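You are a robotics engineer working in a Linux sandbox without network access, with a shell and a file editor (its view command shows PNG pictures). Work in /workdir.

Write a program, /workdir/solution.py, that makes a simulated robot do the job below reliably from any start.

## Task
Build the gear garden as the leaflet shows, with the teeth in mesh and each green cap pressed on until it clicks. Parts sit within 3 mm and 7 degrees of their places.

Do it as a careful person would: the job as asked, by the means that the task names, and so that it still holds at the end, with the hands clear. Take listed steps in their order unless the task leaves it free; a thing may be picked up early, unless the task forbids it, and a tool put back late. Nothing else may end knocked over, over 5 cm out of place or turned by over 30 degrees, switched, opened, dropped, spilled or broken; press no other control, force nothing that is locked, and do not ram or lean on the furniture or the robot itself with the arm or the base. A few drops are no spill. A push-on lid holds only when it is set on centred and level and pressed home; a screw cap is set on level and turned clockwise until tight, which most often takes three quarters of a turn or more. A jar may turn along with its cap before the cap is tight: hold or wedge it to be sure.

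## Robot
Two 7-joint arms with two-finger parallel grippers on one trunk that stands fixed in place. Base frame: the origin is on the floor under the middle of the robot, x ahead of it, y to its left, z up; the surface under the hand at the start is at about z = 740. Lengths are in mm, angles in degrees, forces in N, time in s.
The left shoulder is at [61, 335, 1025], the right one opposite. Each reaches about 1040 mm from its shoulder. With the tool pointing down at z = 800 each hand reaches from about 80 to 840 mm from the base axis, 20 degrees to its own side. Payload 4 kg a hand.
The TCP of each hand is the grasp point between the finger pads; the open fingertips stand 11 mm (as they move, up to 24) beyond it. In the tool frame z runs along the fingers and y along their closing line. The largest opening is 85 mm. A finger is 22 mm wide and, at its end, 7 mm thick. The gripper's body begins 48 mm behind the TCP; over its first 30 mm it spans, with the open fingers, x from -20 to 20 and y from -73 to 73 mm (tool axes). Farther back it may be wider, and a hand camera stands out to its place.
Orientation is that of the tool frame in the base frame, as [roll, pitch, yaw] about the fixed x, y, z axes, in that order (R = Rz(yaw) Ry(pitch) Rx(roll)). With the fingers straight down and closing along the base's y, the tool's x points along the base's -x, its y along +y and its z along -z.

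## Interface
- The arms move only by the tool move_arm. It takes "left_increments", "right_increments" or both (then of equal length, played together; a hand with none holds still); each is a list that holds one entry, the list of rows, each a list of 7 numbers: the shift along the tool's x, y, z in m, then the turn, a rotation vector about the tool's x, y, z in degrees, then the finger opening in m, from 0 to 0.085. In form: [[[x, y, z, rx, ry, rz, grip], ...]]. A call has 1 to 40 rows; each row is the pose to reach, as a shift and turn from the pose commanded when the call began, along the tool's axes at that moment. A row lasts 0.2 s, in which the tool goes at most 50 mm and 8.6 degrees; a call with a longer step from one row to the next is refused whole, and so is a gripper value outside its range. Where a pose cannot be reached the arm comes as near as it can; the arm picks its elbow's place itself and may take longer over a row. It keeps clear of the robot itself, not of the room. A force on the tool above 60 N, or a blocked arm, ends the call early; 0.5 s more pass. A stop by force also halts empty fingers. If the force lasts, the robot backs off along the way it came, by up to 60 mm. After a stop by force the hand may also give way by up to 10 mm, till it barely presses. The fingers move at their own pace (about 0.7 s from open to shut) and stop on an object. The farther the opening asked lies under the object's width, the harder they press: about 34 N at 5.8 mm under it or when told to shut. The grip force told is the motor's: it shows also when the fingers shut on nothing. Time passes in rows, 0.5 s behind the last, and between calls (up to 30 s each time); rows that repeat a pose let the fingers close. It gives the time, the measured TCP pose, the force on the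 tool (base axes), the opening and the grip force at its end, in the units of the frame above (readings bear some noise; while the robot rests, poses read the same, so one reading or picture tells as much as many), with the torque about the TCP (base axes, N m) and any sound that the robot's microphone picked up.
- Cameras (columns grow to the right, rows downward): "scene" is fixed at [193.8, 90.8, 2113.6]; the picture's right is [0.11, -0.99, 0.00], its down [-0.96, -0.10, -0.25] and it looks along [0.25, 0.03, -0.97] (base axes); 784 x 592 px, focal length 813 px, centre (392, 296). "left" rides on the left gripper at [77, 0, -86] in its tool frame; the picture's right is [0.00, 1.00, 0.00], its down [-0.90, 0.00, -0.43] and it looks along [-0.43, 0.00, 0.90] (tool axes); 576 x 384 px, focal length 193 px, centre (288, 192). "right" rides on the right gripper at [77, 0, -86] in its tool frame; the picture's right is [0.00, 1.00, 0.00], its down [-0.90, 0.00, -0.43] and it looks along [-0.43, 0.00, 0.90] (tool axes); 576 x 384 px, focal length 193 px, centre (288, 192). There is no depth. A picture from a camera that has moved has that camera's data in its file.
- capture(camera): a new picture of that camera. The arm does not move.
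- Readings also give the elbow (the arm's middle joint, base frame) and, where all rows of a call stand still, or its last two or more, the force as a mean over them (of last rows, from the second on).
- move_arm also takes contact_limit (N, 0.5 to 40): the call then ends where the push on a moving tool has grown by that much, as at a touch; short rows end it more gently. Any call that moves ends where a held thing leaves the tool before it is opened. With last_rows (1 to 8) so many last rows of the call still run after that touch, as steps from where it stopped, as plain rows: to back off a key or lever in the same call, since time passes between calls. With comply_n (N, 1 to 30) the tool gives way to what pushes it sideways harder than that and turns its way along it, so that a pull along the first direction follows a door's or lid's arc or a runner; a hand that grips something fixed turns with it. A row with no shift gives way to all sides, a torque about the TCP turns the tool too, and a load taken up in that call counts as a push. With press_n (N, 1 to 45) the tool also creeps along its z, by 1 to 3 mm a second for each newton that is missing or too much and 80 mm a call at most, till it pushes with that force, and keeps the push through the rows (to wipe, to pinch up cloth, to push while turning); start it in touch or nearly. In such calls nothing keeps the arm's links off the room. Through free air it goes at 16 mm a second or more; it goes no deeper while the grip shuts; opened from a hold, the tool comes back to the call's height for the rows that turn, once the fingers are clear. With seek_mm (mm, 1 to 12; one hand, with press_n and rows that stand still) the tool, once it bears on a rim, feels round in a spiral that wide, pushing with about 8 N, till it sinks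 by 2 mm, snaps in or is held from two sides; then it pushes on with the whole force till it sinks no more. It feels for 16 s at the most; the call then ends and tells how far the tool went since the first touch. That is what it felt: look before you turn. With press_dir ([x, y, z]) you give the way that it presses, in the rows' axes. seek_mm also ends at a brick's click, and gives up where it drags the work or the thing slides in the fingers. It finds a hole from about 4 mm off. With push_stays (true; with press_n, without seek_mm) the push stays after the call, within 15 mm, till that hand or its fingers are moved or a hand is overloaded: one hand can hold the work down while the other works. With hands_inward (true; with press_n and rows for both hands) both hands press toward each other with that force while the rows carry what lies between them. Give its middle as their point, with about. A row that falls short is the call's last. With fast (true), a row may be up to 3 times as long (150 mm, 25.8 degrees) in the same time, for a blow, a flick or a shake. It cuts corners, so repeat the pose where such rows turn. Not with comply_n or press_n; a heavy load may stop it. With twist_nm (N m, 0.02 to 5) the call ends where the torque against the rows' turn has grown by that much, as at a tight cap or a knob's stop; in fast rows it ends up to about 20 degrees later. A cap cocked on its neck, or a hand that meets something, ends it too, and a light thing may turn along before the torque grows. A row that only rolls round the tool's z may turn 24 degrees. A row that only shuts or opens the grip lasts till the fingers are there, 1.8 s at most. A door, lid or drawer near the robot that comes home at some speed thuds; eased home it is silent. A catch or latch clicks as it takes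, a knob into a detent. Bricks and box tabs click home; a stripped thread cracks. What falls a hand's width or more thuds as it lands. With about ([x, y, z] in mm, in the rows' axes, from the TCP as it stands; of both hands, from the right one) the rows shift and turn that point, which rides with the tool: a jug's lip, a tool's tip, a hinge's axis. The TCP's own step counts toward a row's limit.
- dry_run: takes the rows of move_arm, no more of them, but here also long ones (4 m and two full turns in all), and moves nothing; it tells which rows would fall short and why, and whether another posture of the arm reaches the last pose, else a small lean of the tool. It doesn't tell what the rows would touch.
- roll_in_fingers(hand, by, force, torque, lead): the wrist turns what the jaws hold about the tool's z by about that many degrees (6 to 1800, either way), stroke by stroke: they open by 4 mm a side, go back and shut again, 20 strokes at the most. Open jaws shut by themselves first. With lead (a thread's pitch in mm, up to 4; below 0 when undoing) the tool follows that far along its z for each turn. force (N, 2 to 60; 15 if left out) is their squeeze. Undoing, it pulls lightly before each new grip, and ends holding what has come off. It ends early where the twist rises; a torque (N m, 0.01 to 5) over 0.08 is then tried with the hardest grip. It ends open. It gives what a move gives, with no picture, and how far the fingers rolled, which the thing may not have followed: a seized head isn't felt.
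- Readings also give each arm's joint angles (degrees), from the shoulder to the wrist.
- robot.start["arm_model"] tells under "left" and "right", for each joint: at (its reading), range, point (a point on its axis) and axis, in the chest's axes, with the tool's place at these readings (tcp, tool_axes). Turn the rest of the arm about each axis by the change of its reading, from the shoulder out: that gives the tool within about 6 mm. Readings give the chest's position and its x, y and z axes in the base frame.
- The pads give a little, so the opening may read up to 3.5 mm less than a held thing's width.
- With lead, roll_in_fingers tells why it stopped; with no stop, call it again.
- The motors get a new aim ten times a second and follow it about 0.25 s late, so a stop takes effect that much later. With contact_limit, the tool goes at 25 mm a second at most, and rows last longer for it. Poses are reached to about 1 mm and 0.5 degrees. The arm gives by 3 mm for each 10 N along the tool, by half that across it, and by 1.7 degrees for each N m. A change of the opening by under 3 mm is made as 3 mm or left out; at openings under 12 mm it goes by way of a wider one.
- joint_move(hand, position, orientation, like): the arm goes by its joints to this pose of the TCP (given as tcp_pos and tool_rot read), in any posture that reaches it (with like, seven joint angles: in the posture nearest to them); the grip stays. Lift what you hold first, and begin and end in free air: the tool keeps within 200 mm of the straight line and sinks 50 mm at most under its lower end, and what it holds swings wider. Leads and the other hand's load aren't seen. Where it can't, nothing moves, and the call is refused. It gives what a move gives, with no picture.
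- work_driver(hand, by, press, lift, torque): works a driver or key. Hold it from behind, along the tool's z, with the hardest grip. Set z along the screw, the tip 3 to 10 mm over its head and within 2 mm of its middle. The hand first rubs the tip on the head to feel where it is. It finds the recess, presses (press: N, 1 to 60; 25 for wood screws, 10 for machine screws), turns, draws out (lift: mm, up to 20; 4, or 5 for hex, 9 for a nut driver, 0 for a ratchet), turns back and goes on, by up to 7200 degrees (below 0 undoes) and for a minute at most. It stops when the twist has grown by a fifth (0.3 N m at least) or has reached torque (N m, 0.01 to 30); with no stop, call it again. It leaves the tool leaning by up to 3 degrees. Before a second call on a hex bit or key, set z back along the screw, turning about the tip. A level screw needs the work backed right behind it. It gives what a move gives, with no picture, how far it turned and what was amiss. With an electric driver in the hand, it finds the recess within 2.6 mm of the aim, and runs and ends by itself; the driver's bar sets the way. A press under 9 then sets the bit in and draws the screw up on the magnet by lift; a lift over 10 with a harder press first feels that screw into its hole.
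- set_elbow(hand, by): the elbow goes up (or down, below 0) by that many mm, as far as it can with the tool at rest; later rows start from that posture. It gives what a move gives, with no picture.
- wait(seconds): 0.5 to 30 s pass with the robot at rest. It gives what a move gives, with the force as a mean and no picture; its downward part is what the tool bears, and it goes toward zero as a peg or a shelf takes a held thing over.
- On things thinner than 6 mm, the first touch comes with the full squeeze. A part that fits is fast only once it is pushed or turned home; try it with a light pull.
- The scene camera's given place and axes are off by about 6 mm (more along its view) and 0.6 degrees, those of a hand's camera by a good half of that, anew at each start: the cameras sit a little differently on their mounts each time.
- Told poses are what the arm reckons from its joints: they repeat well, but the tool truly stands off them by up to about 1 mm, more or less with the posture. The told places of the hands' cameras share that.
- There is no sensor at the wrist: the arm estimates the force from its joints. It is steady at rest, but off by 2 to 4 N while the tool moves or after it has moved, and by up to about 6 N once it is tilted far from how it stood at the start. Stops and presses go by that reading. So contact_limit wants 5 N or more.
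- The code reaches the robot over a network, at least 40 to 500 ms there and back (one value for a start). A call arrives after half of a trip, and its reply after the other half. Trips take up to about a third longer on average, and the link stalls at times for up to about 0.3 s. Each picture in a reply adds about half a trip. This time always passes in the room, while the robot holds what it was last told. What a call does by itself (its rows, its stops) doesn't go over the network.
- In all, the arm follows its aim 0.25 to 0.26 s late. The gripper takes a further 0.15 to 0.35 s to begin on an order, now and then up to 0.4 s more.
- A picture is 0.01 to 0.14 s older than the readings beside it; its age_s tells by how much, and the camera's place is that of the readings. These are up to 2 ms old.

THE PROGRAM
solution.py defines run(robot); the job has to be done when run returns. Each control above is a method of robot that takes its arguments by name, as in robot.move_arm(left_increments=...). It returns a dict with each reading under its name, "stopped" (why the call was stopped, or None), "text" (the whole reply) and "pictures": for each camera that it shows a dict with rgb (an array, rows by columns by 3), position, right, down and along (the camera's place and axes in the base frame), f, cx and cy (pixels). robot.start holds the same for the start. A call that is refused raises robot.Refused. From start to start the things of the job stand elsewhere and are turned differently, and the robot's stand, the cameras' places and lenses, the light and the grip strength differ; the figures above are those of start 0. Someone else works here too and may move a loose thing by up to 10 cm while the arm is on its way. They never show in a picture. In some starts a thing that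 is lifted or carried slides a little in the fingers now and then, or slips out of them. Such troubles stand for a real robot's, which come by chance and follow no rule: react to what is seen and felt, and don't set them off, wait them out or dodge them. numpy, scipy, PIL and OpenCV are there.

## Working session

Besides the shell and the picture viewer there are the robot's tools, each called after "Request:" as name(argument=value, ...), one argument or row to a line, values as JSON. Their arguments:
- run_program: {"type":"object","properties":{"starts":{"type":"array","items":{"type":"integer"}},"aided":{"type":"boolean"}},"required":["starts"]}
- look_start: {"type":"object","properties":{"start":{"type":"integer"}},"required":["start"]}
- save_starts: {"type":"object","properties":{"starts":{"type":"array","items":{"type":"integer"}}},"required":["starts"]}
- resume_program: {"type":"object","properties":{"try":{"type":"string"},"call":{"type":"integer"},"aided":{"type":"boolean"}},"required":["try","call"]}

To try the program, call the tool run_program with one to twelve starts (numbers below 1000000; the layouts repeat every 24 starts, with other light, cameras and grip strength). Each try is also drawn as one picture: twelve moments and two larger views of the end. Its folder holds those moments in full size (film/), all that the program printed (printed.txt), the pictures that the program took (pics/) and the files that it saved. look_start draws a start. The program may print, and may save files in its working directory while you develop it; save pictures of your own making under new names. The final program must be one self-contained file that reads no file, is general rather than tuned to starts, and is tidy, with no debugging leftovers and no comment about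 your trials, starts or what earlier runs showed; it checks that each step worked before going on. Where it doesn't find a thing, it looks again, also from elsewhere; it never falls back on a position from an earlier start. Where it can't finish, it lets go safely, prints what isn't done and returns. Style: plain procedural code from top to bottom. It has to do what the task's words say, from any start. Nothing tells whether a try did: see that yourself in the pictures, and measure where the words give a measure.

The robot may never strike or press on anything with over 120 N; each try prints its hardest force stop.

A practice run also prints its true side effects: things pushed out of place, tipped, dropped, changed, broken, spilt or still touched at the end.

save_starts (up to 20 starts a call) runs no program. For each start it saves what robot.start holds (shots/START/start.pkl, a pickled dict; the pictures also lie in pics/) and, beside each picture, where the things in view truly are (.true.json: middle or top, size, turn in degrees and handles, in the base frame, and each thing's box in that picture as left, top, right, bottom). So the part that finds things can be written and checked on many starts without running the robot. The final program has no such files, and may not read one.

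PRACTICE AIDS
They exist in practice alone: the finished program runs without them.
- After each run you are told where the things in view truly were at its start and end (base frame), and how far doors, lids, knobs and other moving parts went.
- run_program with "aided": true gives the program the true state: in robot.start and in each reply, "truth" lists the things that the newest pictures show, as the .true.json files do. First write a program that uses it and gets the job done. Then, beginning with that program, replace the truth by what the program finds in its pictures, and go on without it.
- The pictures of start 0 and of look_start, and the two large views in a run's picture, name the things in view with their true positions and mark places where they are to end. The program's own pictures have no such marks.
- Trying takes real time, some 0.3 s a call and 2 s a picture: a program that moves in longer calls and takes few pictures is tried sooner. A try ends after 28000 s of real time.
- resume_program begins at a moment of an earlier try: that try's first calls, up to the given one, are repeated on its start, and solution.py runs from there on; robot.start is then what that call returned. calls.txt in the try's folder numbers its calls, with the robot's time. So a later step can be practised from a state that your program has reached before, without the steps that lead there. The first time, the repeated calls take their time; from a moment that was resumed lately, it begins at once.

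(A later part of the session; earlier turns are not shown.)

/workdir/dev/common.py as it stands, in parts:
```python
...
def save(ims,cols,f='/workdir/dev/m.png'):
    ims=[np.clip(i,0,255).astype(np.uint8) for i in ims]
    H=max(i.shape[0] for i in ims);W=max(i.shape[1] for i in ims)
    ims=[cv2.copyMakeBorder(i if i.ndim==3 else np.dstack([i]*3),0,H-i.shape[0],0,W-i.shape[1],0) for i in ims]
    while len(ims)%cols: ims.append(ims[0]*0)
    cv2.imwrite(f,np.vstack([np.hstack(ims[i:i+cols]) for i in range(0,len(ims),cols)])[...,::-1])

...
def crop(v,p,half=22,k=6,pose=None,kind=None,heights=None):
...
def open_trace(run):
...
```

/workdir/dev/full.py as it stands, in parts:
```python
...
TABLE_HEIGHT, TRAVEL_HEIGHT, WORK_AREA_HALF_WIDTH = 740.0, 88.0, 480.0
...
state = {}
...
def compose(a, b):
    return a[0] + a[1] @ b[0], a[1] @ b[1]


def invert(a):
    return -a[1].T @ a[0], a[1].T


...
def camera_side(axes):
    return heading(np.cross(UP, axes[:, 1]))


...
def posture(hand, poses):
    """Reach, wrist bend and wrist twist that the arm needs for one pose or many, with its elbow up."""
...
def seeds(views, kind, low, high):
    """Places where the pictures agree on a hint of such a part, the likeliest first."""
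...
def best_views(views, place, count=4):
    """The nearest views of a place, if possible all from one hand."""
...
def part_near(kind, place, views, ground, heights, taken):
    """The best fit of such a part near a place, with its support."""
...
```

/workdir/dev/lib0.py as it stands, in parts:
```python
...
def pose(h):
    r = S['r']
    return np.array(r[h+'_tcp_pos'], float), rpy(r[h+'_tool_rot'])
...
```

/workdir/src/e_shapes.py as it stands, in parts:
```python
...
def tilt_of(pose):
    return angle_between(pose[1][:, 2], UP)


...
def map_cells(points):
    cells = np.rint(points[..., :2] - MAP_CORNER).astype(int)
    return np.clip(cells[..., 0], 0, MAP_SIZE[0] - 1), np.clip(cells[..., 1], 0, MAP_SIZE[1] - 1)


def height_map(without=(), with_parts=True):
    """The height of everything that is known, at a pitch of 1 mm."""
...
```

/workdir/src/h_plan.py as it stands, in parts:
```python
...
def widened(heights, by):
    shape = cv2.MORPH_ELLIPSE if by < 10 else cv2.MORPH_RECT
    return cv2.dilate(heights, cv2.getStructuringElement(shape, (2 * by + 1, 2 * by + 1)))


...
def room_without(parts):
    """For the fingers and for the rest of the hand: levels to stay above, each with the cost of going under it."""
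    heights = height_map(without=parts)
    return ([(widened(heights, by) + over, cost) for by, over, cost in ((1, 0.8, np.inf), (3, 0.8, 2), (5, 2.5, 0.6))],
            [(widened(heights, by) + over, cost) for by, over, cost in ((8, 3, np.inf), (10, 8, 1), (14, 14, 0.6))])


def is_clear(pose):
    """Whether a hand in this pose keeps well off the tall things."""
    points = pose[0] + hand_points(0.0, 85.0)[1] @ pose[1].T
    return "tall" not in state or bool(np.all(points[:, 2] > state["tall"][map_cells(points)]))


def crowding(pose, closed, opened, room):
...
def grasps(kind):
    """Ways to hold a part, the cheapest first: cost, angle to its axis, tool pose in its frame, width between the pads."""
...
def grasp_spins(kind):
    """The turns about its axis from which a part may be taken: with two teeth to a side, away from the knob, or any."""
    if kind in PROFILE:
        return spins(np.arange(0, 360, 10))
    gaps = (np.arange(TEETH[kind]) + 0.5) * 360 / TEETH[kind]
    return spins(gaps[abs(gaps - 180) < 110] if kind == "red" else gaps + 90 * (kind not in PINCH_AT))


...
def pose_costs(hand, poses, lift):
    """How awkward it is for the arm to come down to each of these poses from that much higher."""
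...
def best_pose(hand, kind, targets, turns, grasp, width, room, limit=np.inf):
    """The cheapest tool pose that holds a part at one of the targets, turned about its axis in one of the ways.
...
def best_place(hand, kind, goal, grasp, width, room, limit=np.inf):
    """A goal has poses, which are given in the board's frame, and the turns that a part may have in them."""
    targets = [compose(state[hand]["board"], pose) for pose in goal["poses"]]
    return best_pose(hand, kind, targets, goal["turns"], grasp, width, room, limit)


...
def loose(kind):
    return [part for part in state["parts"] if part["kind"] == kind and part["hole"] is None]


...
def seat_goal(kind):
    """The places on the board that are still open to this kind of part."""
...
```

Request:
run_program(
  starts=[57,67,38,29,42,48],
  aided=true,
)

```text
start 57: the program ran to its end; ended at 1949 s after 1215 calls; force stops 0; side effects: none; picture: runs/027_start57/film.png
truly, at the start (base frame, mm): wooden axle middle [454.0, 27.0, 753.0], turned 160.0 degrees; red gear middle [497.0, 605.0, 770.0], turned 106.0 degrees; wooden axle middle [446.0, 43.0, 765.0], turned -58.0 degrees; yellow gear middle [756.0, 466.0, 761.0], turned 156.0 degrees; wooden axle middle [628.0, 83.0, 757.0], turned -104.0 degrees; blue gear middle [623.0, 483.0, 757.0], turned 143.0 degrees; wooden axle middle [755.0, 59.0, 774.0], turned 134.0 degrees; orange gear middle [453.0, 349.0, 757.0], turned -67.0 degrees; wooden axle middle [519.0, 87.0, 774.0], turned -77.0 degrees; purple gear middle [691.0, 607.0, 761.0], turned -168.0 degrees; wooden axle middle [650.0, 73.0, 774.0], turned 103.0 degrees; pink gear middle [769.0, 314.0, 761.0], turned 123.0 degrees; daisy disc middle [763.0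, 5.0, 765.0], turned -90.0 degrees; axle cap middle [778.0, -84.0, 757.0], turned -35.0 degrees; axle cap middle [621.0, -40.0, 757.0], turned -36.0 degrees; axle cap middle [725.0, 215.0, 757.0], turned 37.0 degrees
truly, at the end (base frame, mm): red gear middle [586.0, 368.0, 796.0], turned -15.0 degrees; yellow gear middle [625.0, 335.0, 787.0], turned -10.0 degrees; blue gear middle [609.0, 292.0, 783.0], turned -172.0 degrees; orange gear middle [638.0, 258.0, 787.0], turned -56.0 degrees; purple gear middle [617.0, 210.0, 787.0], turned 166.0 degrees; wooden axle middle [590.0, 111.0, 770.0], turned -157.0 degrees; pink gear middle [588.0, 162.0, 783.0], turned 136.0 degrees; daisy disc middle [608.0, 292.0, 795.0], turned -140.0 degrees; axle cap middle [617.0, 211.0, 809.0], turned -9.0 degrees; axle cap middle [638.0, 257.0, 809.0], turned -39.0 degrees; axle cap middle [585.0, 368.0, 809.0], turned 67.0 degrees; axle cap middle [625.0, 335.0, 809.0], turned 24.0 degrees; axle cap middle [609.0, 292.0, 809.0], turned 118.0 degrees; axle cap middle [590.0, 161.0, 803.0], turned -103.0 degrees; yellow t-shirt middle [570.0, -375.0, 762.0], its own corners (two of the hem, then the upper outer ends) [[520.0, -398.0, 743.0], [574.0, -369.0, 742.0], [602.0, -437.0, 741.0], [526.0, -260.0, 741.0]], the middle of its top edge [615.0, -340.0, 742.0], 22% lying open; garden panel middle [593.0, 265.0, 760.0], turned -90.0 degrees
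Setback: the right hand has no way to its goal
Setback: the right hand fell short of its goal
Setback: the left hand did not get hold of the blue gear
Setback: there is no way to set the orange gear down
Setback: a cap has not clicked
Setback: a cap has not clicked
Setback: no way was found to fetch the cap
Setback: no way was found to fetch the cap
Setback: no way was found to fetch the cap
Setback: no way was found to fetch the cap
Setback: no way was found to fetch the cap
Setback: no way was found to fetch the cap
Setback: no way was found to fetch the cap
Setback: no way was found to fetch the cap
Setback: no way was found to fetch the cap
Setback: no way was found to fetch the cap
Setback: no way was found to fetch the cap
Not done: cap (1 not in place)

start 67: the program ran to its end; ended at 1025 s after 653 calls; force stops 0; side effects: none; picture: runs/027_start67/film.png
truly, at the start (base frame, mm): wooden axle middle [444.0, -140.0, 748.0], turned -179.0 degrees; red gear middle [580.0, 308.0, 770.0], turned 93.0 degrees; wooden axle middle [465.0, -144.0, 754.0], turned -70.0 degrees; yellow gear middle [671.0, 324.0, 761.0], turned 13.0 degrees; wooden axle middle [583.0, -54.0, 763.0], turned -177.0 degrees; blue gear middle [448.0, 392.0, 753.0], turned 11.0 degrees; wooden axle middle [774.0, 17.0, 774.0], turned -21.0 degrees; orange gear middle [395.0, 290.0, 752.0], turned -44.0 degrees; wooden axle middle [743.0, -82.0, 774.0], turned 0.0 degrees; purple gear middle [732.0, 465.0, 761.0], turned -125.0 degrees; wooden axle middle [426.0, -56.0, 765.0], turned -103.0 degrees; pink gear middle [747.0, 215.0, 761.0], turned -43.0 degrees; daisy disc middle [763.0, -145.0, 765.0], turned -90.0 degrees; axle cap middle [647.0, -196.0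, 757.0], turned -48.0 degrees; axle cap middle [700.0, -108.0, 757.0], turned 139.0 degrees; axle cap middle [456.0, -241.0, 750.0], turned -82.0 degrees
truly, at the end (base frame, mm): wooden axle middle [420.0, -114.0, 748.0], turned 138.0 degrees; red gear middle [580.0, 308.0, 770.0], turned 93.0 degrees; wooden axle middle [608.0, 142.0, 783.0], turned -147.0 degrees; yellow gear middle [671.0, 324.0, 761.0], turned 13.0 degrees; wooden axle middle [624.0, 185.0, 783.0], turned -169.0 degrees; blue gear middle [448.0, 392.0, 753.0], turned 11.0 degrees; wooden axle middle [585.0, 218.0, 783.0], turned -5.0 degrees; orange gear middle [395.0, 290.0, 752.0], turned -44.0 degrees; wooden axle middle [616.0, 61.0, 783.0], turned -14.0 degrees; purple gear middle [732.0, 465.0, 761.0], turned -125.0 degrees; wooden axle middle [590.0, 12.0, 783.0], turned -103.0 degrees; pink gear middle [747.0, 215.0, 761.0], turned -43.0 degrees; daisy disc middle [763.0, -145.0, 765.0], turned -90.0 degrees; axle cap middle [647.0, -196.0, 757.0], turned -48.0 degrees; axle cap middle [700.0, -108.0, 757.0], turned 139.0 degrees; axle cap middle [456.0, -241.0, 750.0], turned -82.0 degrees
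Setback: there is no way to set the axle down
Setback: the left hand was stopped: stopped in row 5 (left hand): the held thing left the tool; the commanded pose is now the measured one
Setback: the left hand has no way to its goal
Setback: the left hand fell short of its goal
Setback: the left hand fell short of its goal
Setback: the left hand has no way to its goal
Setback: the left hand has no way to its goal
Setback: the left hand has no way to its goal
Setback: the left hand has no way to its goal
Setback: the axle lay awkwardly and has been drawn aside
Setback: the left hand has no way to its goal
Setback: the left hand has no way to its goal
Setback: the left hand has no way to its goal
Setback: the axle lay awkwardly and has been drawn aside
Not done: axle (1 not in place), blue gear (1 not in place), yellow gear (1 not in place), red gear (1 not in place), orange gear (1 not in place), purple gear (1 not in place), pink gear (1 not in place), daisy (1 not in place), cap (6 not in place)

start 38: the program ran to its end; ended at 1262 s after 848 calls; force stops 0; side effects: none; picture: runs/027_start38/film.png
truly, at the start (base frame, mm): wooden axle middle [426.0, -43.0, 765.0], turned -112.0 degrees; red gear middle [658.0, 505.0, 770.0], turned -79.0 degrees; wooden axle middle [459.0, -17.0, 754.0], turned 56.0 degrees; yellow gear middle [587.0, 368.0, 761.0], turned 175.0 degrees; wooden axle middle [444.0, -202.0, 765.0], turned -101.0 degrees; blue gear middle [698.0, 360.0, 757.0], turned 104.0 degrees; wooden axle middle [608.0, -200.0, 765.0], turned -163.0 degrees; orange gear middle [455.0, 261.0, 758.0], turned 128.0 degrees; wooden axle middle [445.0, -167.0, 765.0], turned -174.0 degrees; purple gear middle [762.0, 507.0,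 761.0], turned -97.0 degrees; wooden axle middle [728.0, 6.0, 774.0], turned -45.0 degrees; pink gear middle [756.0, 187.0, 761.0], turned -155.0 degrees; daisy disc middle [763.0, -95.0, 765.0], turned -90.0 degrees; axle cap middle [631.0, -84.0, 757.0], turned 36.0 degrees; axle cap middle [737.0, -188.0, 757.0], turned 156.0 degrees; axle cap middle [715.0, -132.0, 757.0], turned 147.0 degrees
truly, at the end (base frame, mm): red gear middle [585.0, 269.0, 796.0], turned -72.0 degrees; yellow gear middle [624.0, 235.0, 787.0], turned 165.0 degrees; blue gear middle [609.0, 192.0, 783.0], turned 48.0 degrees; orange gear middle [638.0, 157.0, 787.0], turned 166.0 degrees; purple gear middle [616.0, 110.0, 787.0], turned -107.0 degrees; pink gear middle [590.0, 61.0, 787.0], turned -114.0 degrees; daisy disc middle [609.0, 192.0, 795.0], turned 10.0 degrees; axle cap middle [624.0, 235.0, 809.0], turned 53.0 degrees; axle cap middle [617.0, 111.0, 809.0], turned 135.0 degrees; axle cap middle [638.0, 157.0, 809.0], turned 137.0 degrees; axle cap middle [609.0, 192.0, 809.0], turned -102.0 degrees; axle cap middle [591.0, 61.0, 809.0], turned 27.0 degrees; axle cap middle [585.0, 269.0, 809.0], turned -168.0 degrees; yellow t-shirt middle [570.0, -475.0, 762.0], its own corners (two of the hem, then the upper outer ends) [[520.0, -498.0, 743.0], [574.0, -469.0, 742.0], [603.0, -537.0, 741.0], [526.0, -360.0, 741.0]], the middle of its top edge [615.0, -440.0, 742.0], 22% lying open; towel middle [534.0, 690.0, 764.0], its own corners [[489.0, 815.0, 741.0], [589.0, 708.0, 741.0], [419.0, 608.0, 745.0], [560.0, 799.0, 767.0]], 16% lying open; axle holder middle [548.0, -97.0, 759.0], turned -90.0 degrees
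The gear garden is built.

start 29: the program ran to its end; ended at 1627 s after 970 calls; force stops 0; side effects: none; picture: runs/027_start29/film.png
truly, at the start (base frame, mm): wooden axle middle [471.0, -65.0, 774.0], turned -32.0 degrees; red gear middle [547.0, 505.0, 770.0], turned -117.0 degrees; wooden axle middle [523.0, -97.0, 781.0], turned -90.0 degrees; yellow gear middle [716.0, 409.0, 761.0], turned 164.0 degrees; wooden axle middle [670.0, -256.0, 748.0], turned 9.0 degrees; blue gear middle [414.0, 394.0, 748.0], turned -101.0 degrees; wooden axle middle [457.0, -159.0, 765.0], turned 86.0 degrees; orange gear middle [457.0, 272.0, 758.0], turned -21.0 degrees; wooden axle middle [448.0, -6.0, 765.0], turned 70.0 degrees; purple gear middle [730.0, 538.0, 759.0], turned -156.0 degrees; wooden axle middle [741.0, 45.0, 774.0], turned 102.0 degrees; pink gear middle [765.0, 316.0, 761.0], turned -42.0 degrees; daisy disc middle [763.0, -95.0, 765.0], turned -90.0 degrees; axle cap middle [628.0, -74.0, 757.0], turned -1.0 degrees; axle cap middle [746.0, -170.0, 757.0], turned 61.0 degrees; axle cap middle [651.0, -153.0, 757.0], turned 21.0 degrees
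truly, at the end (base frame, mm): red gear middle [586.0, 268.0, 796.0], turned -71.0 degrees; yellow gear middle [625.0, 235.0, 787.0], turned 166.0 degrees; blue gear middle [610.0, 192.0, 783.0], turned -168.0 degrees; orange gear middle [638.0, 158.0, 787.0], turned -15.0 degrees; purple gear middle [618.0, 111.0, 787.0], turned 103.0 degrees; pink gear middle [592.0, 61.0, 787.0], turned -39.0 degrees; daisy disc middle [610.0, 192.0, 795.0], turned 19.0 degrees; axle cap middle [610.0, 192.0, 809.0], turned -2.0 degrees; axle cap middle [591.0, 61.0, 809.0], turned 71.0 degrees; axle cap middle [618.0, 110.0, 809.0], turned 46.0 degrees; axle cap middle [586.0, 268.0, 809.0], turned 19.0 degrees; axle cap middle [625.0, 235.0, 809.0], turned -93.0 degrees; axle cap middle [638.0, 157.0, 810.0], turned -2.0 degrees; yellow t-shirt middle [570.0, -475.0, 762.0], its own corners (two of the hem, then the upper outer ends) [[520.0, -498.0, 743.0], [574.0, -469.0, 742.0], [603.0, -537.0, 741.0], [526.0, -360.0, 741.0]], the middle of its top edge [615.0, -440.0, 742.0], 22% lying open; towel middle [534.0, 690.0, 764.0], its own corners [[489.0, 815.0, 741.0], [589.0, 708.0, 741.0], [419.0, 608.0, 745.0], [560.0, 799.0, 767.0]], 16% lying open; axle holder middle [548.0, -97.0, 759.0], turned -90.0 degrees
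Setback: the left hand was stopped: stopped in row 5 (left hand): the held thing left the tool; the commanded pose is now the measured one
Setback: the cap is not where it was
Setback: the left hand fell short of its goal
Setback: the left hand fell short of its goal
Setback: the left hand fell short of its goal
Setback: the left hand fell short of its goal
Setback: the left hand fell short of its goal
Setback: the left hand fell short of its goal
Not done: cap on hole 4 (no click heard)

start 42: the program ran to its end; ended at 1806 s after 1808 calls; force stops 0; side effects: none; picture: runs/027_start42/film.png
truly, at the start (base frame, mm): wooden axle middle [474.0, -35.0, 774.0], turned -19.0 degrees; red gear middle [606.0, 492.0, 770.0], turned -130.0 degrees; wooden axle middle [443.0, -109.0, 765.0], turned 71.0 degrees; yellow gear middle [752.0, 438.0, 761.0], turned -15.0 degrees; wooden axle middle [739.0, 130.0, 774.0], turned 102.0 degrees; blue gear middle [409.0, 467.0, 748.0], turned 170.0 degrees; wooden axle middle [730.0, 51.0, 774.0], turned 121.0 degrees; orange gear middle [457.0, 370.0, 758.0], turned 174.0 degrees; wooden axle middle [777.0, -1.0, 774.0], turned -46.0 degrees; purple gear middle [763.0, 532.0, 760.0], turned 109.0 degrees; wooden axle middle [624.0, -154.0, 774.0], turned -58.0 degrees; pink gear middle [631.0, 380.0, 761.0], turned -5.0 degrees; daisy disc middle [763.0, -95.0, 765.0], turned -90.0 degrees; axle cap middle [702.0, -58.0, 757.0], turned 158.0 degrees; axle cap middle [541.0, -210.0, 750.0], turned -33.0 degrees; axle cap middle [701.0, -209.0, 748.0], turned -128.0 degrees
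truly, at the end (base frame, mm): wooden axle middle [638.0, 157.0, 783.0], turned -24.0 degrees; red gear middle [584.0, 268.0, 796.0], turned -129.0 degrees; wooden axle middle [624.0, 235.0, 783.0], turned 67.0 degrees; yellow gear middle [624.0, 235.0, 787.0], turned -64.0 degrees; wooden axle middle [608.0, 192.0, 783.0], turned 62.0 degrees; blue gear middle [608.0, 192.0, 783.0], turned 125.0 degrees; wooden axle middle [616.0, 111.0, 783.0], turned 63.0 degrees; orange gear middle [638.0, 157.0, 787.0], turned 157.0 degrees; wooden axle middle [585.0, 268.0, 783.0], turned -138.0 degrees; purple gear middle [763.0, 532.0, 760.0], turned 109.0 degrees; wooden axle middle [590.0, 62.0, 783.0], turned -53.0 degrees; pink gear middle [631.0, 380.0, 761.0], turned -5.0 degrees; daisy disc middle [763.0, -95.0, 765.0], turned -90.0 degrees; axle cap middle [702.0, -58.0, 757.0], turned 158.0 degrees; axle cap middle [541.0, -210.0, 750.0], turned -33.0 degrees; axle cap middle [701.0, -209.0, 748.0], turned -128.0 degrees
Setback: the orange gear is not where it was
Setback: no way was found to fetch the purple gear
Setback: no way was found to fetch the purple gear
Setback: no way was found to fetch the purple gear
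Setback: no way was found to fetch the purple gear
Setback: no way was found to fetch the purple gear
Setback: no way was found to fetch the purple gear
Setback: no way was found to fetch the purple gear
Setback: no way was found to fetch the purple gear
Setback: no way was found to fetch the purple gear
Setback: no way was found to fetch the purple gear
Setback: no way was found to fetch the purple gear
Setback: no way was found to fetch the purple gear
Not done: purple gear (1 not in place), pink gear (1 not in place), daisy (1 not in place), cap (6 not in place)

start 48: the program ran to its end; ended at 834 s after 674 calls; force stops 0; side effects: none; picture: runs/027_start48/film.png
truly, at the start (base frame, mm): wooden axle middle [415.0, -84.0, 748.0], turned 11.0 degrees; red gear middle [631.0, 475.0, 770.0], turned -90.0 degrees; wooden axle middle [441.0, -70.0, 748.0], turned 175.0 degrees; yellow gear middle [638.0, 364.0, 761.0], turned 35.0 degrees; wooden axle middle [525.0, -5.0, 774.0], turned 16.0 degrees; blue gear middle [464.0, 420.0, 756.0], turned 54.0 degrees; wooden axle middle [704.0, -128.0, 774.0], turned -110.0 degrees; orange gear middle [366.0, 160.0, 752.0], turned -141.0 degrees; wooden axle middle [485.0, -193.0, 774.0], turned 83.0 degrees; purple gear middle [763.0, 398.0, 761.0], turned 103.0 degrees; wooden axle middle [628.0, -105.0, 757.0], turned 54.0 degrees; pink gear middle [773.0, 232.0, 761.0], turned -117.0 degrees; daisy disc middle [763.0, -95.0, 765.0], turned -90.0 degrees; axle cap middle [713.0, 37.0, 757.0], turned -146.0 degrees; axle cap middle [690.0, -59.0, 757.0], turned -36.0 degrees; axle cap middle [750.0, 53.0, 757.0], turned -85.0 degrees
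truly, at the end (base frame, mm): wooden axle middle [609.0, 193.0, 783.0], turned 105.0 degrees; red gear middle [586.0, 269.0, 796.0], turned -72.0 degrees; wooden axle middle [617.0, 111.0, 783.0], turned -144.0 degrees; yellow gear middle [624.0, 236.0, 787.0], turned 30.0 degrees; wooden axle middle [585.0, 268.0, 783.0], turned 21.0 degrees; blue gear middle [609.0, 193.0, 783.0], turned -25.0 degrees; wooden axle middle [638.0, 157.0, 783.0], turned -66.0 degrees; orange gear middle [638.0, 157.0, 787.0], turned -148.0 degrees; wooden axle middle [590.0, 62.0, 783.0], turned 104.0 degrees; purple gear middle [616.0, 111.0, 787.0], turned 72.0 degrees; wooden axle middle [624.0, 236.0, 783.0], turned 145.0 degrees; pink gear middle [773.0, 232.0, 761.0], turned -117.0 degrees; daisy disc middle [763.0, -95.0, 765.0], turned -90.0 degrees; axle cap middle [713.0, 37.0, 757.0], turned -146.0 degrees; axle cap middle [690.0, -59.0, 757.0], turned -36.0 degrees; axle cap middle [750.0, 53.0, 757.0], turned -85.0 degrees
Setback: the right hand was stopped: stopped in row 6 (right hand): the held thing left the tool; the commanded pose is now the measured one
Setback: the left hand has lost its load
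Setback: no way was found to fetch the pink gear
Setback: no way was found to fetch the pink gear
Setback: no way was found to fetch the pink gear
Setback: no way was found to fetch the pink gear
Setback: no way was found to fetch the pink gear
Setback: no way was found to fetch the pink gear
Setback: no way was found to fetch the pink gear
Setback: no way was found to fetch the pink gear
Setback: no way was found to fetch the pink gear
Setback: no way was found to fetch the pink gear
Setback: no way was found to fetch the pink gear
Setback: no way was found to fetch the pink gear
Not done: pink gear (1 not in place), daisy (1 not in place), cap (6 not in place)
```

```bash
cd /workdir; grep -v "found\|find_parts" runs/027_start57/log.txt | cut -c1-210 | awk '$1>380 && $1<1500' | grep -v "refit #[0-9]* True" | grep -v "grip 0.0\|   seat" | head -90
```

```text
  385  460 PLAN axle left cost 2.8 pick [747.7  67.3 795.9] lean 20^ side -48 open 21.8 | place [612.8 221.6 804.6] lean 20^ side -70 4  w 11.8
  401  472    in hand #68 12.1 axle [611.2 239.5 852.8] t1 h-75 err [ 0.2  0.5 -0.2] t0 | moved [-0.3 -0.  -0.1] [ 0.  -1.1  0.3] 
  410  481    lower short -0.3 xy [ 0.2 -0.5] F [ 0.6 -0.1  1.7]
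  425  495 PLAN axle left cost 0.8 pick [650.4  73.  793.7] lean 0v side -25 open 21.8 | place [590.6 161.5 802.3] lean 0v side 20 5  w 11.8
  439  507    in hand #75 12.1 axle [514.9 133.9 852.7] t1 h10 err [-0.1 -0.1  0.7] t0 | moved [ 0.  -0.   0.1] [ 0.  -0.7  0. ] 
  448  516    lower short 0.1 xy [ 0.5 -0.1] F [1.3 0.4 0.2]
  463  529 PLAN axle left cost 0.9 pick [519.4  87.1 793.1] lean 0v side -77 open 21.8 | place [638.  257.2 802.3] lean 0v side -80 3  w 11.8
  478  542    in hand #82 12.1 axle [623.6 336.8 853.3] t1 h-80 err [0.6 0.8 0.3] t0 | moved [-0.2 -0.  -0.1] [ 0.  -0.4  0. ] 
  488  552    lower short 0.2 xy [-0.5 -0. ] F [0.6 0.7 0.8]
  503  577 PLAN axle left cost 6.8 pick [376.3 256.5 769.5] lean 1v side -1 open 21.8 | place [395.3 240.1 769.3] lean 0^ side 90 None  w 11.8
  526  592    in hand #89 11.7 axle [395.8 244.9 835.9] t102 h-90 err [-0.2 -0.1 -0.1] t101 | moved [ 0.1 -0.   0.7] [0.  1.8 0.1] 
  538  603    lower short 0.1 xy [-0.5  0.2] F [-0.1  0.6  2.8]
  550  614 PLAN axle left cost 11.3 pick [395.  224.8 767.4] lean 43v side -89 open 21.8 | place [631.3 355.8 800.9] lean 55^ side -110 1  w 11.8
  568  628    in hand #94 11.7 axle [580.4 392.6 852.7] t1 h45 err [0.4 0.6 0.7] t1 | moved [ 0.3 -0.   0.3] [-0.   0.7 -0.3] 
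  576  637    lower short 12.9 xy [0.1 0.6] F [ 0.1  2.5 -1.2]
  580  641    lower short 0.3 xy [0.3 0.1] F [0.5 3.2 2.2]
  594  654 PLAN blue left cost 4.0 pick [623.3 483.4 771.2] lean 0^ side -1 open 66.0 | place [608.3 292.3 797.6] lean 0^ side -60 2  w 56.0
  607  662 TROUBLE in pick_up the left hand did not get hold of the blue gear
  618  669    refit #102 False 0.72 blue [623.3 483.4 757. ] t0 h-1
  618  669    forget blue [623.3 483.4 757. ] t0 h-1 None
  622  674 PLAN blue left cost 4.1 pick [543.7 480.  771.3] lean 0^ side 36 open 66.0 | place [608.3 292.3 797.6] lean 0v side 80 2  w 56.0
  634  681    grip 53.5 -> 56.1 17.2
  638  687    in hand #106 56.1 blue [595.1 213.2 838.1] t1 h80 err [ 0.1 -0.8 -0.9] t0 yaw -0.0 | moved [-0.1  0.   0.4] [ 0.   0.7 -0.1] 
  646  695    lower short -0.4 xy [-0.  -0.1] F [ 0.6  0.5 -1.4]
  659  707 PLAN yellow left cost 4.4 pick [736.7 447.4 777.1] lean 5^ side 44 open 31.0 | place [638.7 358.6 803. ] lean 5^ side -122 1  w 21.0
  671  715    grip 15.0 -> 19.1 18.3
  680  724    in hand #113 19.1 yellow [652.2 380.4 840.5] t1 h-144 err [ 0.2 -0.6  0.5] t0 yaw 0.7 | moved [-0.1 -0.1 -0.1] [-0.  -0.6 -0.6] 
  682  727    in hand #114 19.1 yellow [623.3 333.4 839.5] t2 h-145 err [ 0.3 -0.6  0.5] t3 yaw -0.0 | moved [ 2.5 -0.1  1.3] [ 0.  -1.6  0.4] AGAIN
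  691  738    lower short -0.1 xy [-0.2 -0.4] F [ 1.1  0.2 -0.1]
  707  752 PLAN red left cost 2.3 pick [465.3 586.4 775.6] lean 0^ side 31 open 31.0 | place [585.  405.6 802.1] lean 0^ side -90 0  w 21.0
  718  759    grip 15.0 -> 21.1 24.9
  725  766    in hand #121 21.1 red [585.  410.7 840.8] t0 h-15 err [ 1.  -0.3  0.8] t0 yaw 0.7 | moved [-0.2  0.1 -0.4] [-0.1 -0.2  0.2] 
  733  773    lower short -0.3 xy [0.4 0.6] F [0.3 1.5 0.2]
  747  786 PLAN orange left cost 8.5 pick [430.5 348.9 769.9] lean 4v side 1 open 31.0 | place [628.  241.  806.4] lean 20v side 58 3  w 21.0
  759  793    grip 15.0 -> 19.1 19.0
  764  799    in hand #128 19.1 orange [605.4 205.  840.4] t0 h80 err [-0.6 -0.  -0.6] t0 yaw 0.0 | moved [-0.4  0.  -0.2] [-0.   0.4  0.5] 
  764  799 TROUBLE in put_down there is no way to set the orange gear down
  776  810    lower short -0.2 xy [-0.1  0.2] F [0.6 1.1 0.1]
  807  836 inspected
  812  841 PLAN orange left cost 10.5 pick [477.5 349.9 780.5] lean 6^ side 1 open 31.0 | place [666.6 263.9 803.7] lean 10v side 13 3  w 21.0
  823  848    grip 15.0 -> 19.1 16.4
  827  853    in hand #144 19.1 orange [512.1 226.9 841.1] t1 h36 err [ 1.1 -0.1  0.1] t1 yaw 0.4 | moved [-0.4  0.3 -0.3] [ 0.   0.8 -0.6] 
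  835  865    lower short -0.2 xy [-0.3  0.2] F [-0.3  1.3  0.5]
  849  879 PLAN purple left cost 3.3 pick [658.  590.4 775.3] lean 0v side 27 open 31.0 | place [579.5 214.2 802.1] lean 0^ side -5 4  w 21.0
  861  886    grip 15.0 -> 21.1 24.8
  866  892    in hand #151 21.1 purple [573.3 214.7 840.3] t1 h-20 err [ 0.3 -0.3 -0.7] t0 yaw -0.1 | moved [-0.5 -0.   0. ] [-0.   0.9  0.1] 
  874  899    lower short -0.4 xy [-0.3 -0.1] F [2.6 1.3 0. ]
  888  913 PLAN pink left cost 8.6 pick [742.9 297.1 776. ] lean 0v side -146 open 31.0 | place [571.7 136.3 802.1] lean 0^ side -127 5  w 21.0
  900  920    grip 15.0 -> 17.6 10.7
  904  925    in hand #158 17.6 pink [657.4 249.8 840.6] t1 h34 err [ 0.4 -0.2  0.6] t0 yaw -0.9 | moved [-0.  -0.7 -0. ] [-0.  -0.6  1.2] 
  912  939    lower short 12.5 xy [-0.  -0.5] F [ 0.6 -0.8 -1. ]
  914  946    lower short 12.5 xy [ 0.5 -0.5] F [ 1.2 -1.5  1.2]
  917  955    lower short 12.5 xy [-0.3  0.1] F [ 0.6 -1.3  0.2]
  921  964    lower short 12.4 xy [ 0.  -0.3] F [ 0.6 -1.4 -0.5]
  925  976    lower short 11.5 xy [0.4 0.5] F [ 1.2 -2.5  0.2]
  928  984    in hand #160 17.6 pink [656.5 252.3 841.6] t1 h36 err [ 1.5  0.3 -1.4] t6 yaw -0.1 | moved [-1.1 -0.2 -1.2] [-0.  -0.6 -0.4] 
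  936  994    lower short 8.7 xy [0.1 0.1] F [ 1.3  0.1 -1.1]
  939 1001    lower short 8.5 xy [ 0.5 -0.1] F [ 1.   1.5 -0.5]
  943 1008    lower short -0.1 xy [-1.  -0.1] F [ 1.2  0.7 -1.4]
  958 1023 PLAN daisy left cost 5.5 pick [757.9   7.4 785.7] lean 15^ side -22 open 50.8 | place [606.6 297.8 815.5] lean 15^ side -72 2  w 40.8
  964 1027    lower short -0.1 xy [ 0.1 -1.1] F [-0.5  0.1 -0.5]
  969 1031    grip 37.5 -> 40.7 18.3
  974 1038    in hand #167 40.7 daisy [590.4 343.9 834.1] t1 h-50 err [-0.6 -0.1 -0.9] t3 yaw 0.3 | moved [-0.2 -0.1 -0.5] [-0.  -0.6  0.1] 
  982 1047    lower short 0.1 xy [-0.4 -0.2] F [1.3 0.5 0.2]
 1002 1080 PLAN cap left cost 10.6 pick [422.6 -72.3 767.5] lean 50^ side 49 open 30.0 | place [394.3 -69.  767.5] lean 40v side -150 None  w 20.0
 1028 1097    in hand #174 18.5 cap [410.6 -59.3 837.6] t92 h30 | moved [-0.2  0.   0.4] [-0.   1.6 -0.1] 
 1039 1108    lower short 0.9 xy [-0.3 -0.6] F [0.9 0.  1.8]
 1056 1123 PLAN cap right cost 7.2 pick [422.  -53.9 768.1] lean 20v side 28 open 30.0 | place [390.3 155.2 769.6] lean 54^ side -40 None  w 20.0
 1074 1138    in hand #179 19.6 cap [401.1 146.2 839. ] t15 h-40 | moved [-0.8  0.   0.3] [-0.   1.  -0.2] 
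 1085 1148    lower short -0.3 xy [0.5 0. ] F [1.4 2.2 2.3]
 1105 1166 PLAN cap left cost 2.7 pick [ 603.7 -112.3  769.2] lean 5^ side -87 open 30.0 | place [590.  161.8 830.5] lean 5^ side -20 5  w 20.0
 1123 1180    in hand #184 20.0 cap [515.9 189.2 836. ] t2 h-20 | moved [-0.3  0.   0.8] [-0.  -1.6 -0. ] 
 1130 1188    lower short -0.1 xy [ 0.1 -0.3] F [ 1.8 -0.4  0. ]
 1149 1204 PLAN cap right cost 3.7 pick [778.2 -85.1 779.8] lean 20^ side 14 open 30.0 | place [617.  210.2 832.7] lean 20^ side 30 4  w 20.0
 1166 1219    in hand #191 20.0 cap [587.2 184.9 836.2] t1 h43 err [ 1.2 -0.1  0.2] t0 | moved [-0.   0.   0.5] [-0.  -1.2 -0.1] 
 1171 1227    lower short -0.1 xy [0.3 0.2] F [-0.2  1.4  0.3]
 1192 1246 PLAN cap left cost 1.5 pick [621.4 -40.  777. ] lean 0v side -4 open 30.0 | place [608.3 292.3 829.6] lean 0v side 0 2  w 20.0
 1209 1259    in hand #198 19.6 cap [558.5 270.7 837.1] t0 h11 err [-0.5  0.7  0.1] t0 | moved [-0.6  0.   0. ] [-0.  -0.4 -0. ] 
 1214 1268    lower short 0.1 xy [-0.2  0.1] F [ 1.5 -0.1  0.4]
 1228 1283 PLAN cap left cost 2.2 pick [402.1 146.1 768.8] lean 5v side -26 open 30.0 | place [610.3 291.5 830.5] lean 5v side -20 2  w 20.0
 1244 1296    in hand #205 20.0 cap [530.2 320.9 836.1] t0 h-74 | moved [-0.4 -0.   0.6] [ 0.  -0.3 -0. ] 
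 1250 1305    lower short -0.4 xy [-0.3 -0.5] F [ 0.4  2.1 -0.4]
 1263 1319 PLAN cap left cost 2.1 pick [725.9 169.  779. ] lean 5^ side -44 open 30.0 | place [622.4 336.9 830.5] lean 5^ side -40 1  w 20.0
 1280 1333    in hand #212 20.0 cap [563.7 385.2 835.6] t1 h-34 | moved [0.  0.  0.8] [ 0.  -1.2  0. ] 
 1288 1345    lower short -0.3 xy [-0.2  0.3] F [1.4 0.5 0.9]
 1301 1359 PLAN cap left cost 1.7 pick [725.3 215.5 778. ] lean 0v side -50 open 30.0 | place [585.  368.3 829.6] lean 0v side -20 0  w 20.0
 1317 1373    in hand #219 20.0 cap [510.  395.7 836. ] t1 h-30 err [-0.   0.7 -0. ] t0 | moved [0.1 0.  0.7] [-0.  -0.6  0. ] 
 1322 1381    lower short 6.4 xy [0.7 0.1] F [ 1.5 -0.3 -0.6]
 1325 1387    lower short 6.4 xy [ 0.  -0.4] F [ 1.5 -0.6 -0.1]
 1328 1395    lower short 5.9 xy [-0.3  0.1] F [ 1.6  0.6 -0.7]
```

```bash
cd /workdir; f() { grep -v "find_parts" runs/027_start$1/log.txt | cut -c1-200 | awk -v a=$2 -v b=$3 '$1>a && $1<b' | grep -v "grip 0.0\|   seat" | head -$4; }; echo 57; f 57 235 385 22; f 57 874 950 40 | grep -v "lower short"; echo 67; f 67 400 800 45 | grep -v "refit #[0-9]* True"
```

```text
57
  242  340    in hand #46 19.6 axle [380.4 255.6 837.6] t101 h179 err [-0.6 -0.4 -0.4] t100 | moved [-0.7 -0.  -0.3] [0.  1.1 0.3] 
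  252  349    lower short 0.2 xy [0.4 0.3] F [0.9 1.3 0.3]
  269  364    refit #49 True 0.52 axle [420.2 146.3 748.9] t98 h148 err [1.2 0.3 0.9] t100
  269  365 PLAN axle right cost 6.3 pick [404.  156.4 767.7] lean 38v side 148 open 21.8 | place [613.4 271.1 800.4] lean 60^ side 100 2  w 11.8
  287  378    in hand #51 11.7 axle [577.3 246.6 854. ] t1 h152 err [ 0.3 -0.4  0. ] t2 | moved [0.2 0.  0.1] [-0.  -0.3 -0.2] 
  296  386    lower short -0.2 xy [-0.2  0.1] F [-2.4  1.7  0.4]
  303  392    refit #54 True 0.78 axle [609.  291.6 782.2] t0 h-51 err [ 1.  -0.4 -0.8] t0
  311  397    refit #56 True 0.49 axle [381.3 255.9 748.3] t101 h-179 err [ 0.3 -0.1  0.3] t100
  311  399    cannot follow right [299.9 314.1 853. ] lean 46^ side 1
  311  399    cannot follow right [299.9 314.1 853. ] lean 46^ side 1
  311  400    cannot follow right [299.9 314.1 853. ] lean 46^ side 1
  311  401    cannot follow right [299.9 314.1 853. ] lean 46^ side 1
  311  401 TROUBLE in travel the right hand has no way to its goal
  330  412 TROUBLE in move the right hand fell short of its goal
  345  422    refit #59 True 0.52 axle [446.6  43.5 766.4] t0 h-172 err [0.6 0.5 1.4] t0
  345  422 PLAN axle left cost 0.8 pick [446.6  43.5 785.4] lean 0v side -2 open 21.8 | place [585.  368.3 802.3] lean 0v side 0 0  w 11.8
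  361  434    in hand #61 12.1 axle [505.  369.  851.8] t1 h4 err [ 1.  -0.   0.8] t1 | moved [0.5 0.  0.5] [ 0. -1.  0.] 
  371  443    lower short 0.5 xy [ 0.5 -0.2] F [ 1.  -0.7  3. ]
  378  449    refit #64 True 0.74 axle [585.1 368.4 783.6] t0 h-127 err [0.1 0.4 0.6] t0
  881  905    refit #154 True 0.64 purple [616.  210.4 786.9] t0 h-20 err [ 0.   0.4 -0.1] t0 yaw -0.4
  888  912    refit #156 True 0.52 pink [769.1 314.6 761.3] t0 h16 err [0.1 0.6 0.3] t0 yaw 0.6
  888  913 PLAN pink left cost 8.6 pick [742.9 297.1 776. ] lean 0v side -146 open 31.0 | place [571.7 136.3 802.1] lean 0^ side -127 5  w 21.0
  900  920    grip 15.0 -> 17.6 10.7
  904  925    in hand #158 17.6 pink [657.4 249.8 840.6] t1 h34 err [ 0.4 -0.2  0.6] t0 yaw -0.9 | moved [-0.  -0.7 -0. ] [-0.  -0.6  1.2] 
  928  984    in hand #160 17.6 pink [656.5 252.3 841.6] t1 h36 err [ 1.5  0.3 -1.4] t6 yaw -0.1 | moved [-1.1 -0.2 -1.2] [-0.  -0.6 -0.4] 
67
  457  551   found 0.38 axle [ 433.9 -176.8  760.7] t62 h-158 err [-0.1  4.2 11.7] t100
  457  553 PLAN axle right cost 3.9 pick [583.  -41.2 784.8] lean 26v side 89 open 21.8 | place [624.1 169.8 803.1] lean 40^ side 90 1  w 11.8
  473  566    in hand #85 11.6 axle [584.8 161.7 853.7] t1 h120 err [0.8 0.7 0.7] t0 | moved [ 0.3 -0.  -0.1] [-0.  -0.8 -0.4] 
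  482  575    lower short 0.5 xy [-0.2  0.3] F [0.5 1.9 0.8]
  498  590 PLAN axle right cost 7.3 pick [428.6  32.9 767.2] lean 30v side -61 open 21.8 | place [615.6 122.1 796. ] lean 70^ side 110 2  w 11.8
  517  607    in hand #92 11.6 axle [571.9  67.2 852.1] t1 h-95 err [-0.1  0.2  0.1] t1 | moved [-0.2 -0.   0.1] [-0.   0.9 -0.4] 
  527  617    lower short 0.3 xy [ 0.1 -0.1] F [-0.1  1.2  1.4]
  540  631 PLAN axle right cost 1.7 pick [740.8 -85.3 794.1] lean 10^ side 54 open 21.8 | place [613.   58.3 803.3] lean 10^ side 40 4  w 11.8
  556  643    in hand #99 12.1 axle [572.9  24.8 852.5] t1 h35 err [-0.1 -0.2 -0.5] t0 | moved [-0.3  0.   0. ] [ 0.  -1.3  0.1] 
  564  651    lower short -0.3 xy [-0.1  0.1] F [0.5 1.6 0.9]
  576  662 PLAN axle right cost 0.8 pick [426.4 -56.1 784.6] lean 0v side 40 open 21.8 | place [590.   11.7 801.8] lean 0v side 40 5  w 11.8
  590  672    in hand #106 12.1 axle [529.3 -40.5 852.2] t1 h40 err [0.3 0.5 0.2] t0 | moved [0.  0.  0.2] [-0. -1.  0.] 
  598  680    lower short 0.2 xy [-0.2  0.4] F [-0.7 -0.5  2.5]
  614  698 PLAN axle right cost 3.6 pick [760.5  21.2 795.3] lean 35^ side -17 open 21.8 | place [571.1 218.5 803.6] lean 35^ side -0 0  w 11.8
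  631  709    in hand #113 12.1 axle [578.8 258.8 851.2] t0 h-25 err [-0.2 -0.2  0.2] t1 | moved [-0.1 -0.   0.1] [ 0.  -0.   0.3] 
  640  717    lower short 0.1 xy [0.7 0.4] F [ 1.6 -1.4  2.1]
  663  735    refit #118 False 0.38 axle [ 433.9 -176.8  760.7] t62 h-158 err [-0.1  4.2 11.7] t100
  663  735    forget axle [ 433.9 -176.8  760.7] t62 h-158 err [-0.1  4.2 11.7] t100 None
  663  735    refit #118 False 0.44 axle [ 434.3 -180.3  748.8] t65 h-151 err [ 0.3  0.7 -0.2] t100
  663  735    forget axle [ 434.3 -180.3  748.8] t65 h-151 err [ 0.3  0.7 -0.2] t100 None
  663  738   found 0.60 axle [ 434.2 -180.3  747.9] t99 h-146 err [ 0.2  0.7 -1.1] t100
  677  747 TROUBLE in move the left hand fell short of its goal
  677  747    cannot follow left [460.7 520.3 999.8] lean 0v side 0
  677  747    cannot follow left [460.7 520.3 999.8] lean 0v side 0
  687  754    cannot follow left [ 317.8 -186.6  847.8] lean 64^ side 34
  687  754    cannot follow left [ 317.8 -186.6  847.8] lean 64^ side 34
  687  755    cannot follow left [ 317.8 -186.6  847.8] lean 64^ side 34
  687  756    cannot follow left [ 317.8 -186.6  847.8] lean 64^ side 34
  687  756 TROUBLE in travel the left hand has no way to its goal
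  691  758    cannot follow left [ 317.8 -186.6  847.8] lean 64^ side 34
  691  759    cannot follow left [ 317.8 -186.6  847.8] lean 64^ side 34
  691  760    cannot follow left [ 317.8 -186.6  847.8] lean 64^ side 34
  691  760    cannot follow left [ 317.8 -186.6  847.8] lean 64^ side 34
  691  760 TROUBLE in travel the left hand has no way to its goal
  694  763    cannot follow left [ 317.8 -186.6  847.8] lean 64^ side 34
```

```bash
cd /workdir; f() { grep -v "find_parts" runs/027_start$1/log.txt | cut -c1-200 | awk -v a=$2 -v b=$3 '$1>a && $1<b' | grep -v "grip 0.0\|   seat" | head -$4; }; echo 29; grep -n "TROUBLE\|cannot" runs/027_start29/log.txt | cut -c1-150; tail -22 runs/027_start29/log.txt | cut -c1-200; echo 42;  grep -A14 "PLAN orange" runs/027_start42/log.txt | tail -18 | cut -c1-200; grep -c "cannot follow" runs/027_start42/log.txt;  grep "cannot follow" runs/027_start42/log.txt | head -4; echo 48; grep -A16 "PLAN purple" runs/027_start48/log.txt | tail -18 | cut -c1-200
```

```text
29
56:  350  395 TROUBLE in move the left hand was stopped: stopped in row 5 (left hand): the held thing left the tool; the commanded pose is now the mea
167:  915  914 TROUBLE in pick_up the cap is not where it was
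245: 1339 1401 TROUBLE in move the left hand fell short of its goal
253: 1408 1549 TROUBLE in move the left hand fell short of its goal
257: 1466 1631 TROUBLE in move the left hand fell short of its goal
259: 1497 1689 TROUBLE in move the left hand fell short of its goal
263: 1555 1783 TROUBLE in move the left hand fell short of its goal
265: 1586 1849 TROUBLE in move the left hand fell short of its goal
 1357 1432    send left {'press_n': 22.0} [610.7 191.8 840.2] F [-1.5  0.4 21.8] gap 0.0  ['heard: snap']
 1366 1445    lower short 1.5 xy [0.2 0.1] F [1.1 0.4 4.6]
 1371 1463    send left {'press_n': 22.0} [627.  235.3 840.2] F [-1.8  0.4 21.7] gap 0.0  ['heard: snap']
 1380 1476    lower short 1.6 xy [0.1 0. ] F [-1.2 -1.2  3.5]
 1383 1489    send left {'press_n': 16.0} [586.2 268.4 840.3] F [-2.2 -0.9 15.1] gap 0.0  ['heard: snap']
 1391 1498    lower short 1.6 xy [-0.1 -0.2] F [ 0.6 -0.2  3.9]
 1408 1549 TROUBLE in move the left hand fell short of its goal
 1425 1565    refit #211 True 0.67 cap [625.  236.7 808.9] t0 h-33
 1444 1580 inspected
 1449 1585    lower short 1.4 xy [0.5 0.1] F [-0.9 -1.4  3.5]
 1466 1631 TROUBLE in move the left hand fell short of its goal
 1479 1641    lower short 1.5 xy [0.2 0.4] F [ 0.1 -0.2  4.5]
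 1497 1689 TROUBLE in move the left hand fell short of its goal
 1514 1704    refit #223 True 0.69 cap [625.5 236.4 808.3] t0 h-142
 1532 1720 inspected
 1537 1726    lower short 1.5 xy [ 0.5 -0.4] F [-0.8 -0.5  3.6]
 1555 1783 TROUBLE in move the left hand fell short of its goal
 1569 1797    lower short 1.5 xy [ 0.5 -0.1] F [-2.2  1.7  3.2]
 1586 1849 TROUBLE in move the left hand fell short of its goal
 1603 1866    refit #235 True 0.67 cap [626.1 236.  808.2] t0 h-162
 1621 1882 inspected
 1627 1885 end
42
  648  694 find_parts 18 views, to #180 missing {'purple': 1}
  655  700    refit #182 True 0.69 orange [398.8 434.  751.5] t0 h-4 err [-1.2 -1.  -0.5] t0 yaw 0.0
  655  700 find_parts 2 views, to #182 missing {'purple': 1}
  655  700 PLAN orange left cost 7.1 pick [424.7 442.7 767.2] lean 5v side 19 open 31.0 | place [664.2 157.7 802.2] lean 5v side 1 3  w 21.0
  665  707    grip 15.0 -> 19.1 10.9
  670  712    in hand #184 19.1 orange [529.8 154.8 839.5] t0 h-21 err [-1.2 -0.2 -0.5] t0 yaw 1.1 | moved [0.1 0.4 0.1] [ 0.   0.1 -0.5] 
  670  712    seat 3 offset [-0.3 -0.2 -0. ]
  677  721    lower short 0.2 xy [ 0.7 -0.2] F [0.9 0.5 1.1]
  683  727    refit #187 True 0.72 orange [636.8 157.7 786. ] t0 h-23 err [-1.2  0.7 -1. ] t0 yaw 0.2
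  683  727 find_parts 2 views, to #187 missing {'purple': 1}
  728  765 find_parts 19 views, to #206 missing {'purple': 1}
  768  797 find_parts 18 views, to #224 missing {'purple': 1}
  768  797 TROUBLE in checked_plan no way was found to fetch the purple gear
  817  837 find_parts 19 views, to #243 missing {'purple': 1}
  856  871 find_parts 18 views, to #261 missing {'purple': 1}
  856  871 TROUBLE in checked_plan no way was found to fetch the purple gear
  905  912 find_parts 19 views, to #280 missing {'purple': 1}
  944  950 find_parts 18 views, to #298 missing {'purple': 1}
0
48
  648  752 PLAN purple left cost 3.9 pick [728.2 380.1 776.3] lean 5^ side 28 open 31.0 | place [577.1 113.2 802.6] lean 5^ side -3 4  w 21.0
  658  759    grip 15.0 -> 21.1 35.7
  663  763    in hand #156 21.1 purple [555.9 113.3 839.6] t0 h-18 err [-0.1  0.3 -0.4] t0 yaw 0.0 | moved [-0.4 -0.   0.7] [-0.   0.7  0.2] 
  663  763    seat 4 offset [ 0.   0.2 -0. ]
  669  770    lower short -0.4 xy [ 0.1 -0.1] F [-0.4 -1.   0.5]
  676  775    refit #159 True 0.60 purple [616.6 111.5 786.3] t0 h-18 err [ 0.6  0.5 -0.7] t0 yaw 0.3
  676  775 find_parts 2 views, to #159 missing {}
  679  779    refit #161 True 0.63 pink [773.  232.7 760.9] t0 h27 err [-0.   0.7 -0.1] t0 yaw 0.2
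  679  779 find_parts 2 views, to #161 missing {}
  679  779 DRAWN False pink [773.  232.7 760.9] t0 h27 err [-0.   0.7 -0.1] t0 yaw 0.2
  679  779 TROUBLE in checked_plan no way was found to fetch the pink gear
  687  785    refit #163 True 0.66 pink [773.1 232.8 761.3] t0 h27 err [0.1 0.8 0.3] t0 yaw 0.2
  687  785 find_parts 2 views, to #163 missing {}
  687  785 DRAWN False pink [773.1 232.8 761.3] t0 h27 err [0.1 0.8 0.3] t0 yaw 0.2
  687  785 TROUBLE in checked_plan no way was found to fetch the pink gear
  698  792    refit #165 True 0.66 pink [773.2 232.8 761.1] t0 h27 err [0.2 0.8 0.1] t0 yaw 0.2
  698  792 find_parts 2 views, to #165 missing {}
```

```bash
cd /workdir/dev && rm -f m.png && cat > t47.py <<'EOF'
from t19 import *
def setup(run,n):
    V=open_trace(run); state['parts']=[dict(p) for p in V[n]['parts']]
    ground = height_map(with_parts=False); state["tall"] = widened(ground * (ground > state["table"] + TRAVEL_HEIGHT), 20)
    return V
if __name__=='__main__':
    V=setup('027_start48',162)
    print([(b[0].round().tolist(), round(b[1])) for b in state['blocks'][3:4]])
    part=loose('pink')[0]; room=room_without([part]); pose=part['pose']
    for c,p,g,w in grasps('pink'):
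        b=best_pose('left','pink',[pose],grasp_spins('pink'),g,w,room)
        if b: print(c,p,b['cost'],b['pose'][0],camera_side(b['pose'][1]),bool(best_place('left','pink',seat_goal('pink'),compose(invert(pose),b['pose']),w,room)))
    c,p,g,w=[x for x in grasps('pink') if x[1]==0 and x[0]>=4][0]
    for S in grasp_spins('pink'):
        P=compose((pose[0],pose[1]@S),g); print(P[0],round(camera_side(P[1])),np.round(posture('left',P)),pose_costs('left',(P[0][None],P[1][None]),70),crowding(P,21,27.4,room),is_clear(P))
    V=setup('027_start42',200); c=np.array([763,532,760.])
    vs=best_views(V[188:207],c); ims=[crop(v,c,half=50,k=3) for v in vs]; save(ims,4)
    ground=height_map(with_parts=False); H=height_map()
    print([(b[0].round().tolist(), round(b[1])) for b in state['blocks'][:5]])
    print(seeds(V[188:207],'purple',np.array([300,-300]),np.array([900,700]))[:3],ground[map_cells(c)])
    s,p=part_near('purple',c,V[188:207],ground,H,[]); print(s,p and (p[0],tilt_of(p)))
EOF
timeout 300 python t47.py
```

```text
[([[831.0, 378.0], [831.0, -50.0], [1109.0, -50.0], [1109.0, 378.0]], 1000)]
[795.18 255.07 775.68] 45 [743.  91. -51.] [inf] inf False
[777.8  263.84 775.68] 81 [725.  84. -87.] [inf] inf False
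[758.58 260.72 775.68] 117 [ 706.   76. -123.] [2.06] inf False
[744.87 246.9  775.68] 153 [ 694.   73. -161.] [inf] 0.6 True
[741.9  227.66 775.68] -171 [694.  73. 162.] [inf] 0.6 True
[750.81 210.34 775.68] -135 [706.  76. 125.] [1.95] 1.2 False
[768.19 201.58 775.68] -99 [724.  83.  88.] [inf] inf False
[787.41 204.7  775.68] -63 [742.  91.  53.] [inf] inf False
[801.12 218.52 775.68] -27 [754.  91.  18.] [inf] inf False
[804.09 237.76 775.68] 9 [754.  91. -17.] [inf] inf False
[([[674.0, 305.0], [674.0, 25.0], [514.0, 26.0], [514.0, 306.0]], 771), ([[463.0, 729.0], [468.0, -195.0], [957.0, -193.0], [952.0, 732.0]], 749), ([[706.0, 531.0], [942.0, 531.0], [942.0, 727.0], [706.0, 727.0]], 770), ([[506.0, -159.0], [590.0, -159.0], [590.0, -33.0], [506.0, -33.0]], 770), ([[609.0, 532.0], [661.0, 529.0], [665.0, 609.0], [613.0, 612.0]], 770)]
[[762.   528.   761.59]
 [897.     3.   761.59]] 769.59283
0.22852644386806598 (array([763.31, 533.77, 756.43]), 12.555915503274996)
```

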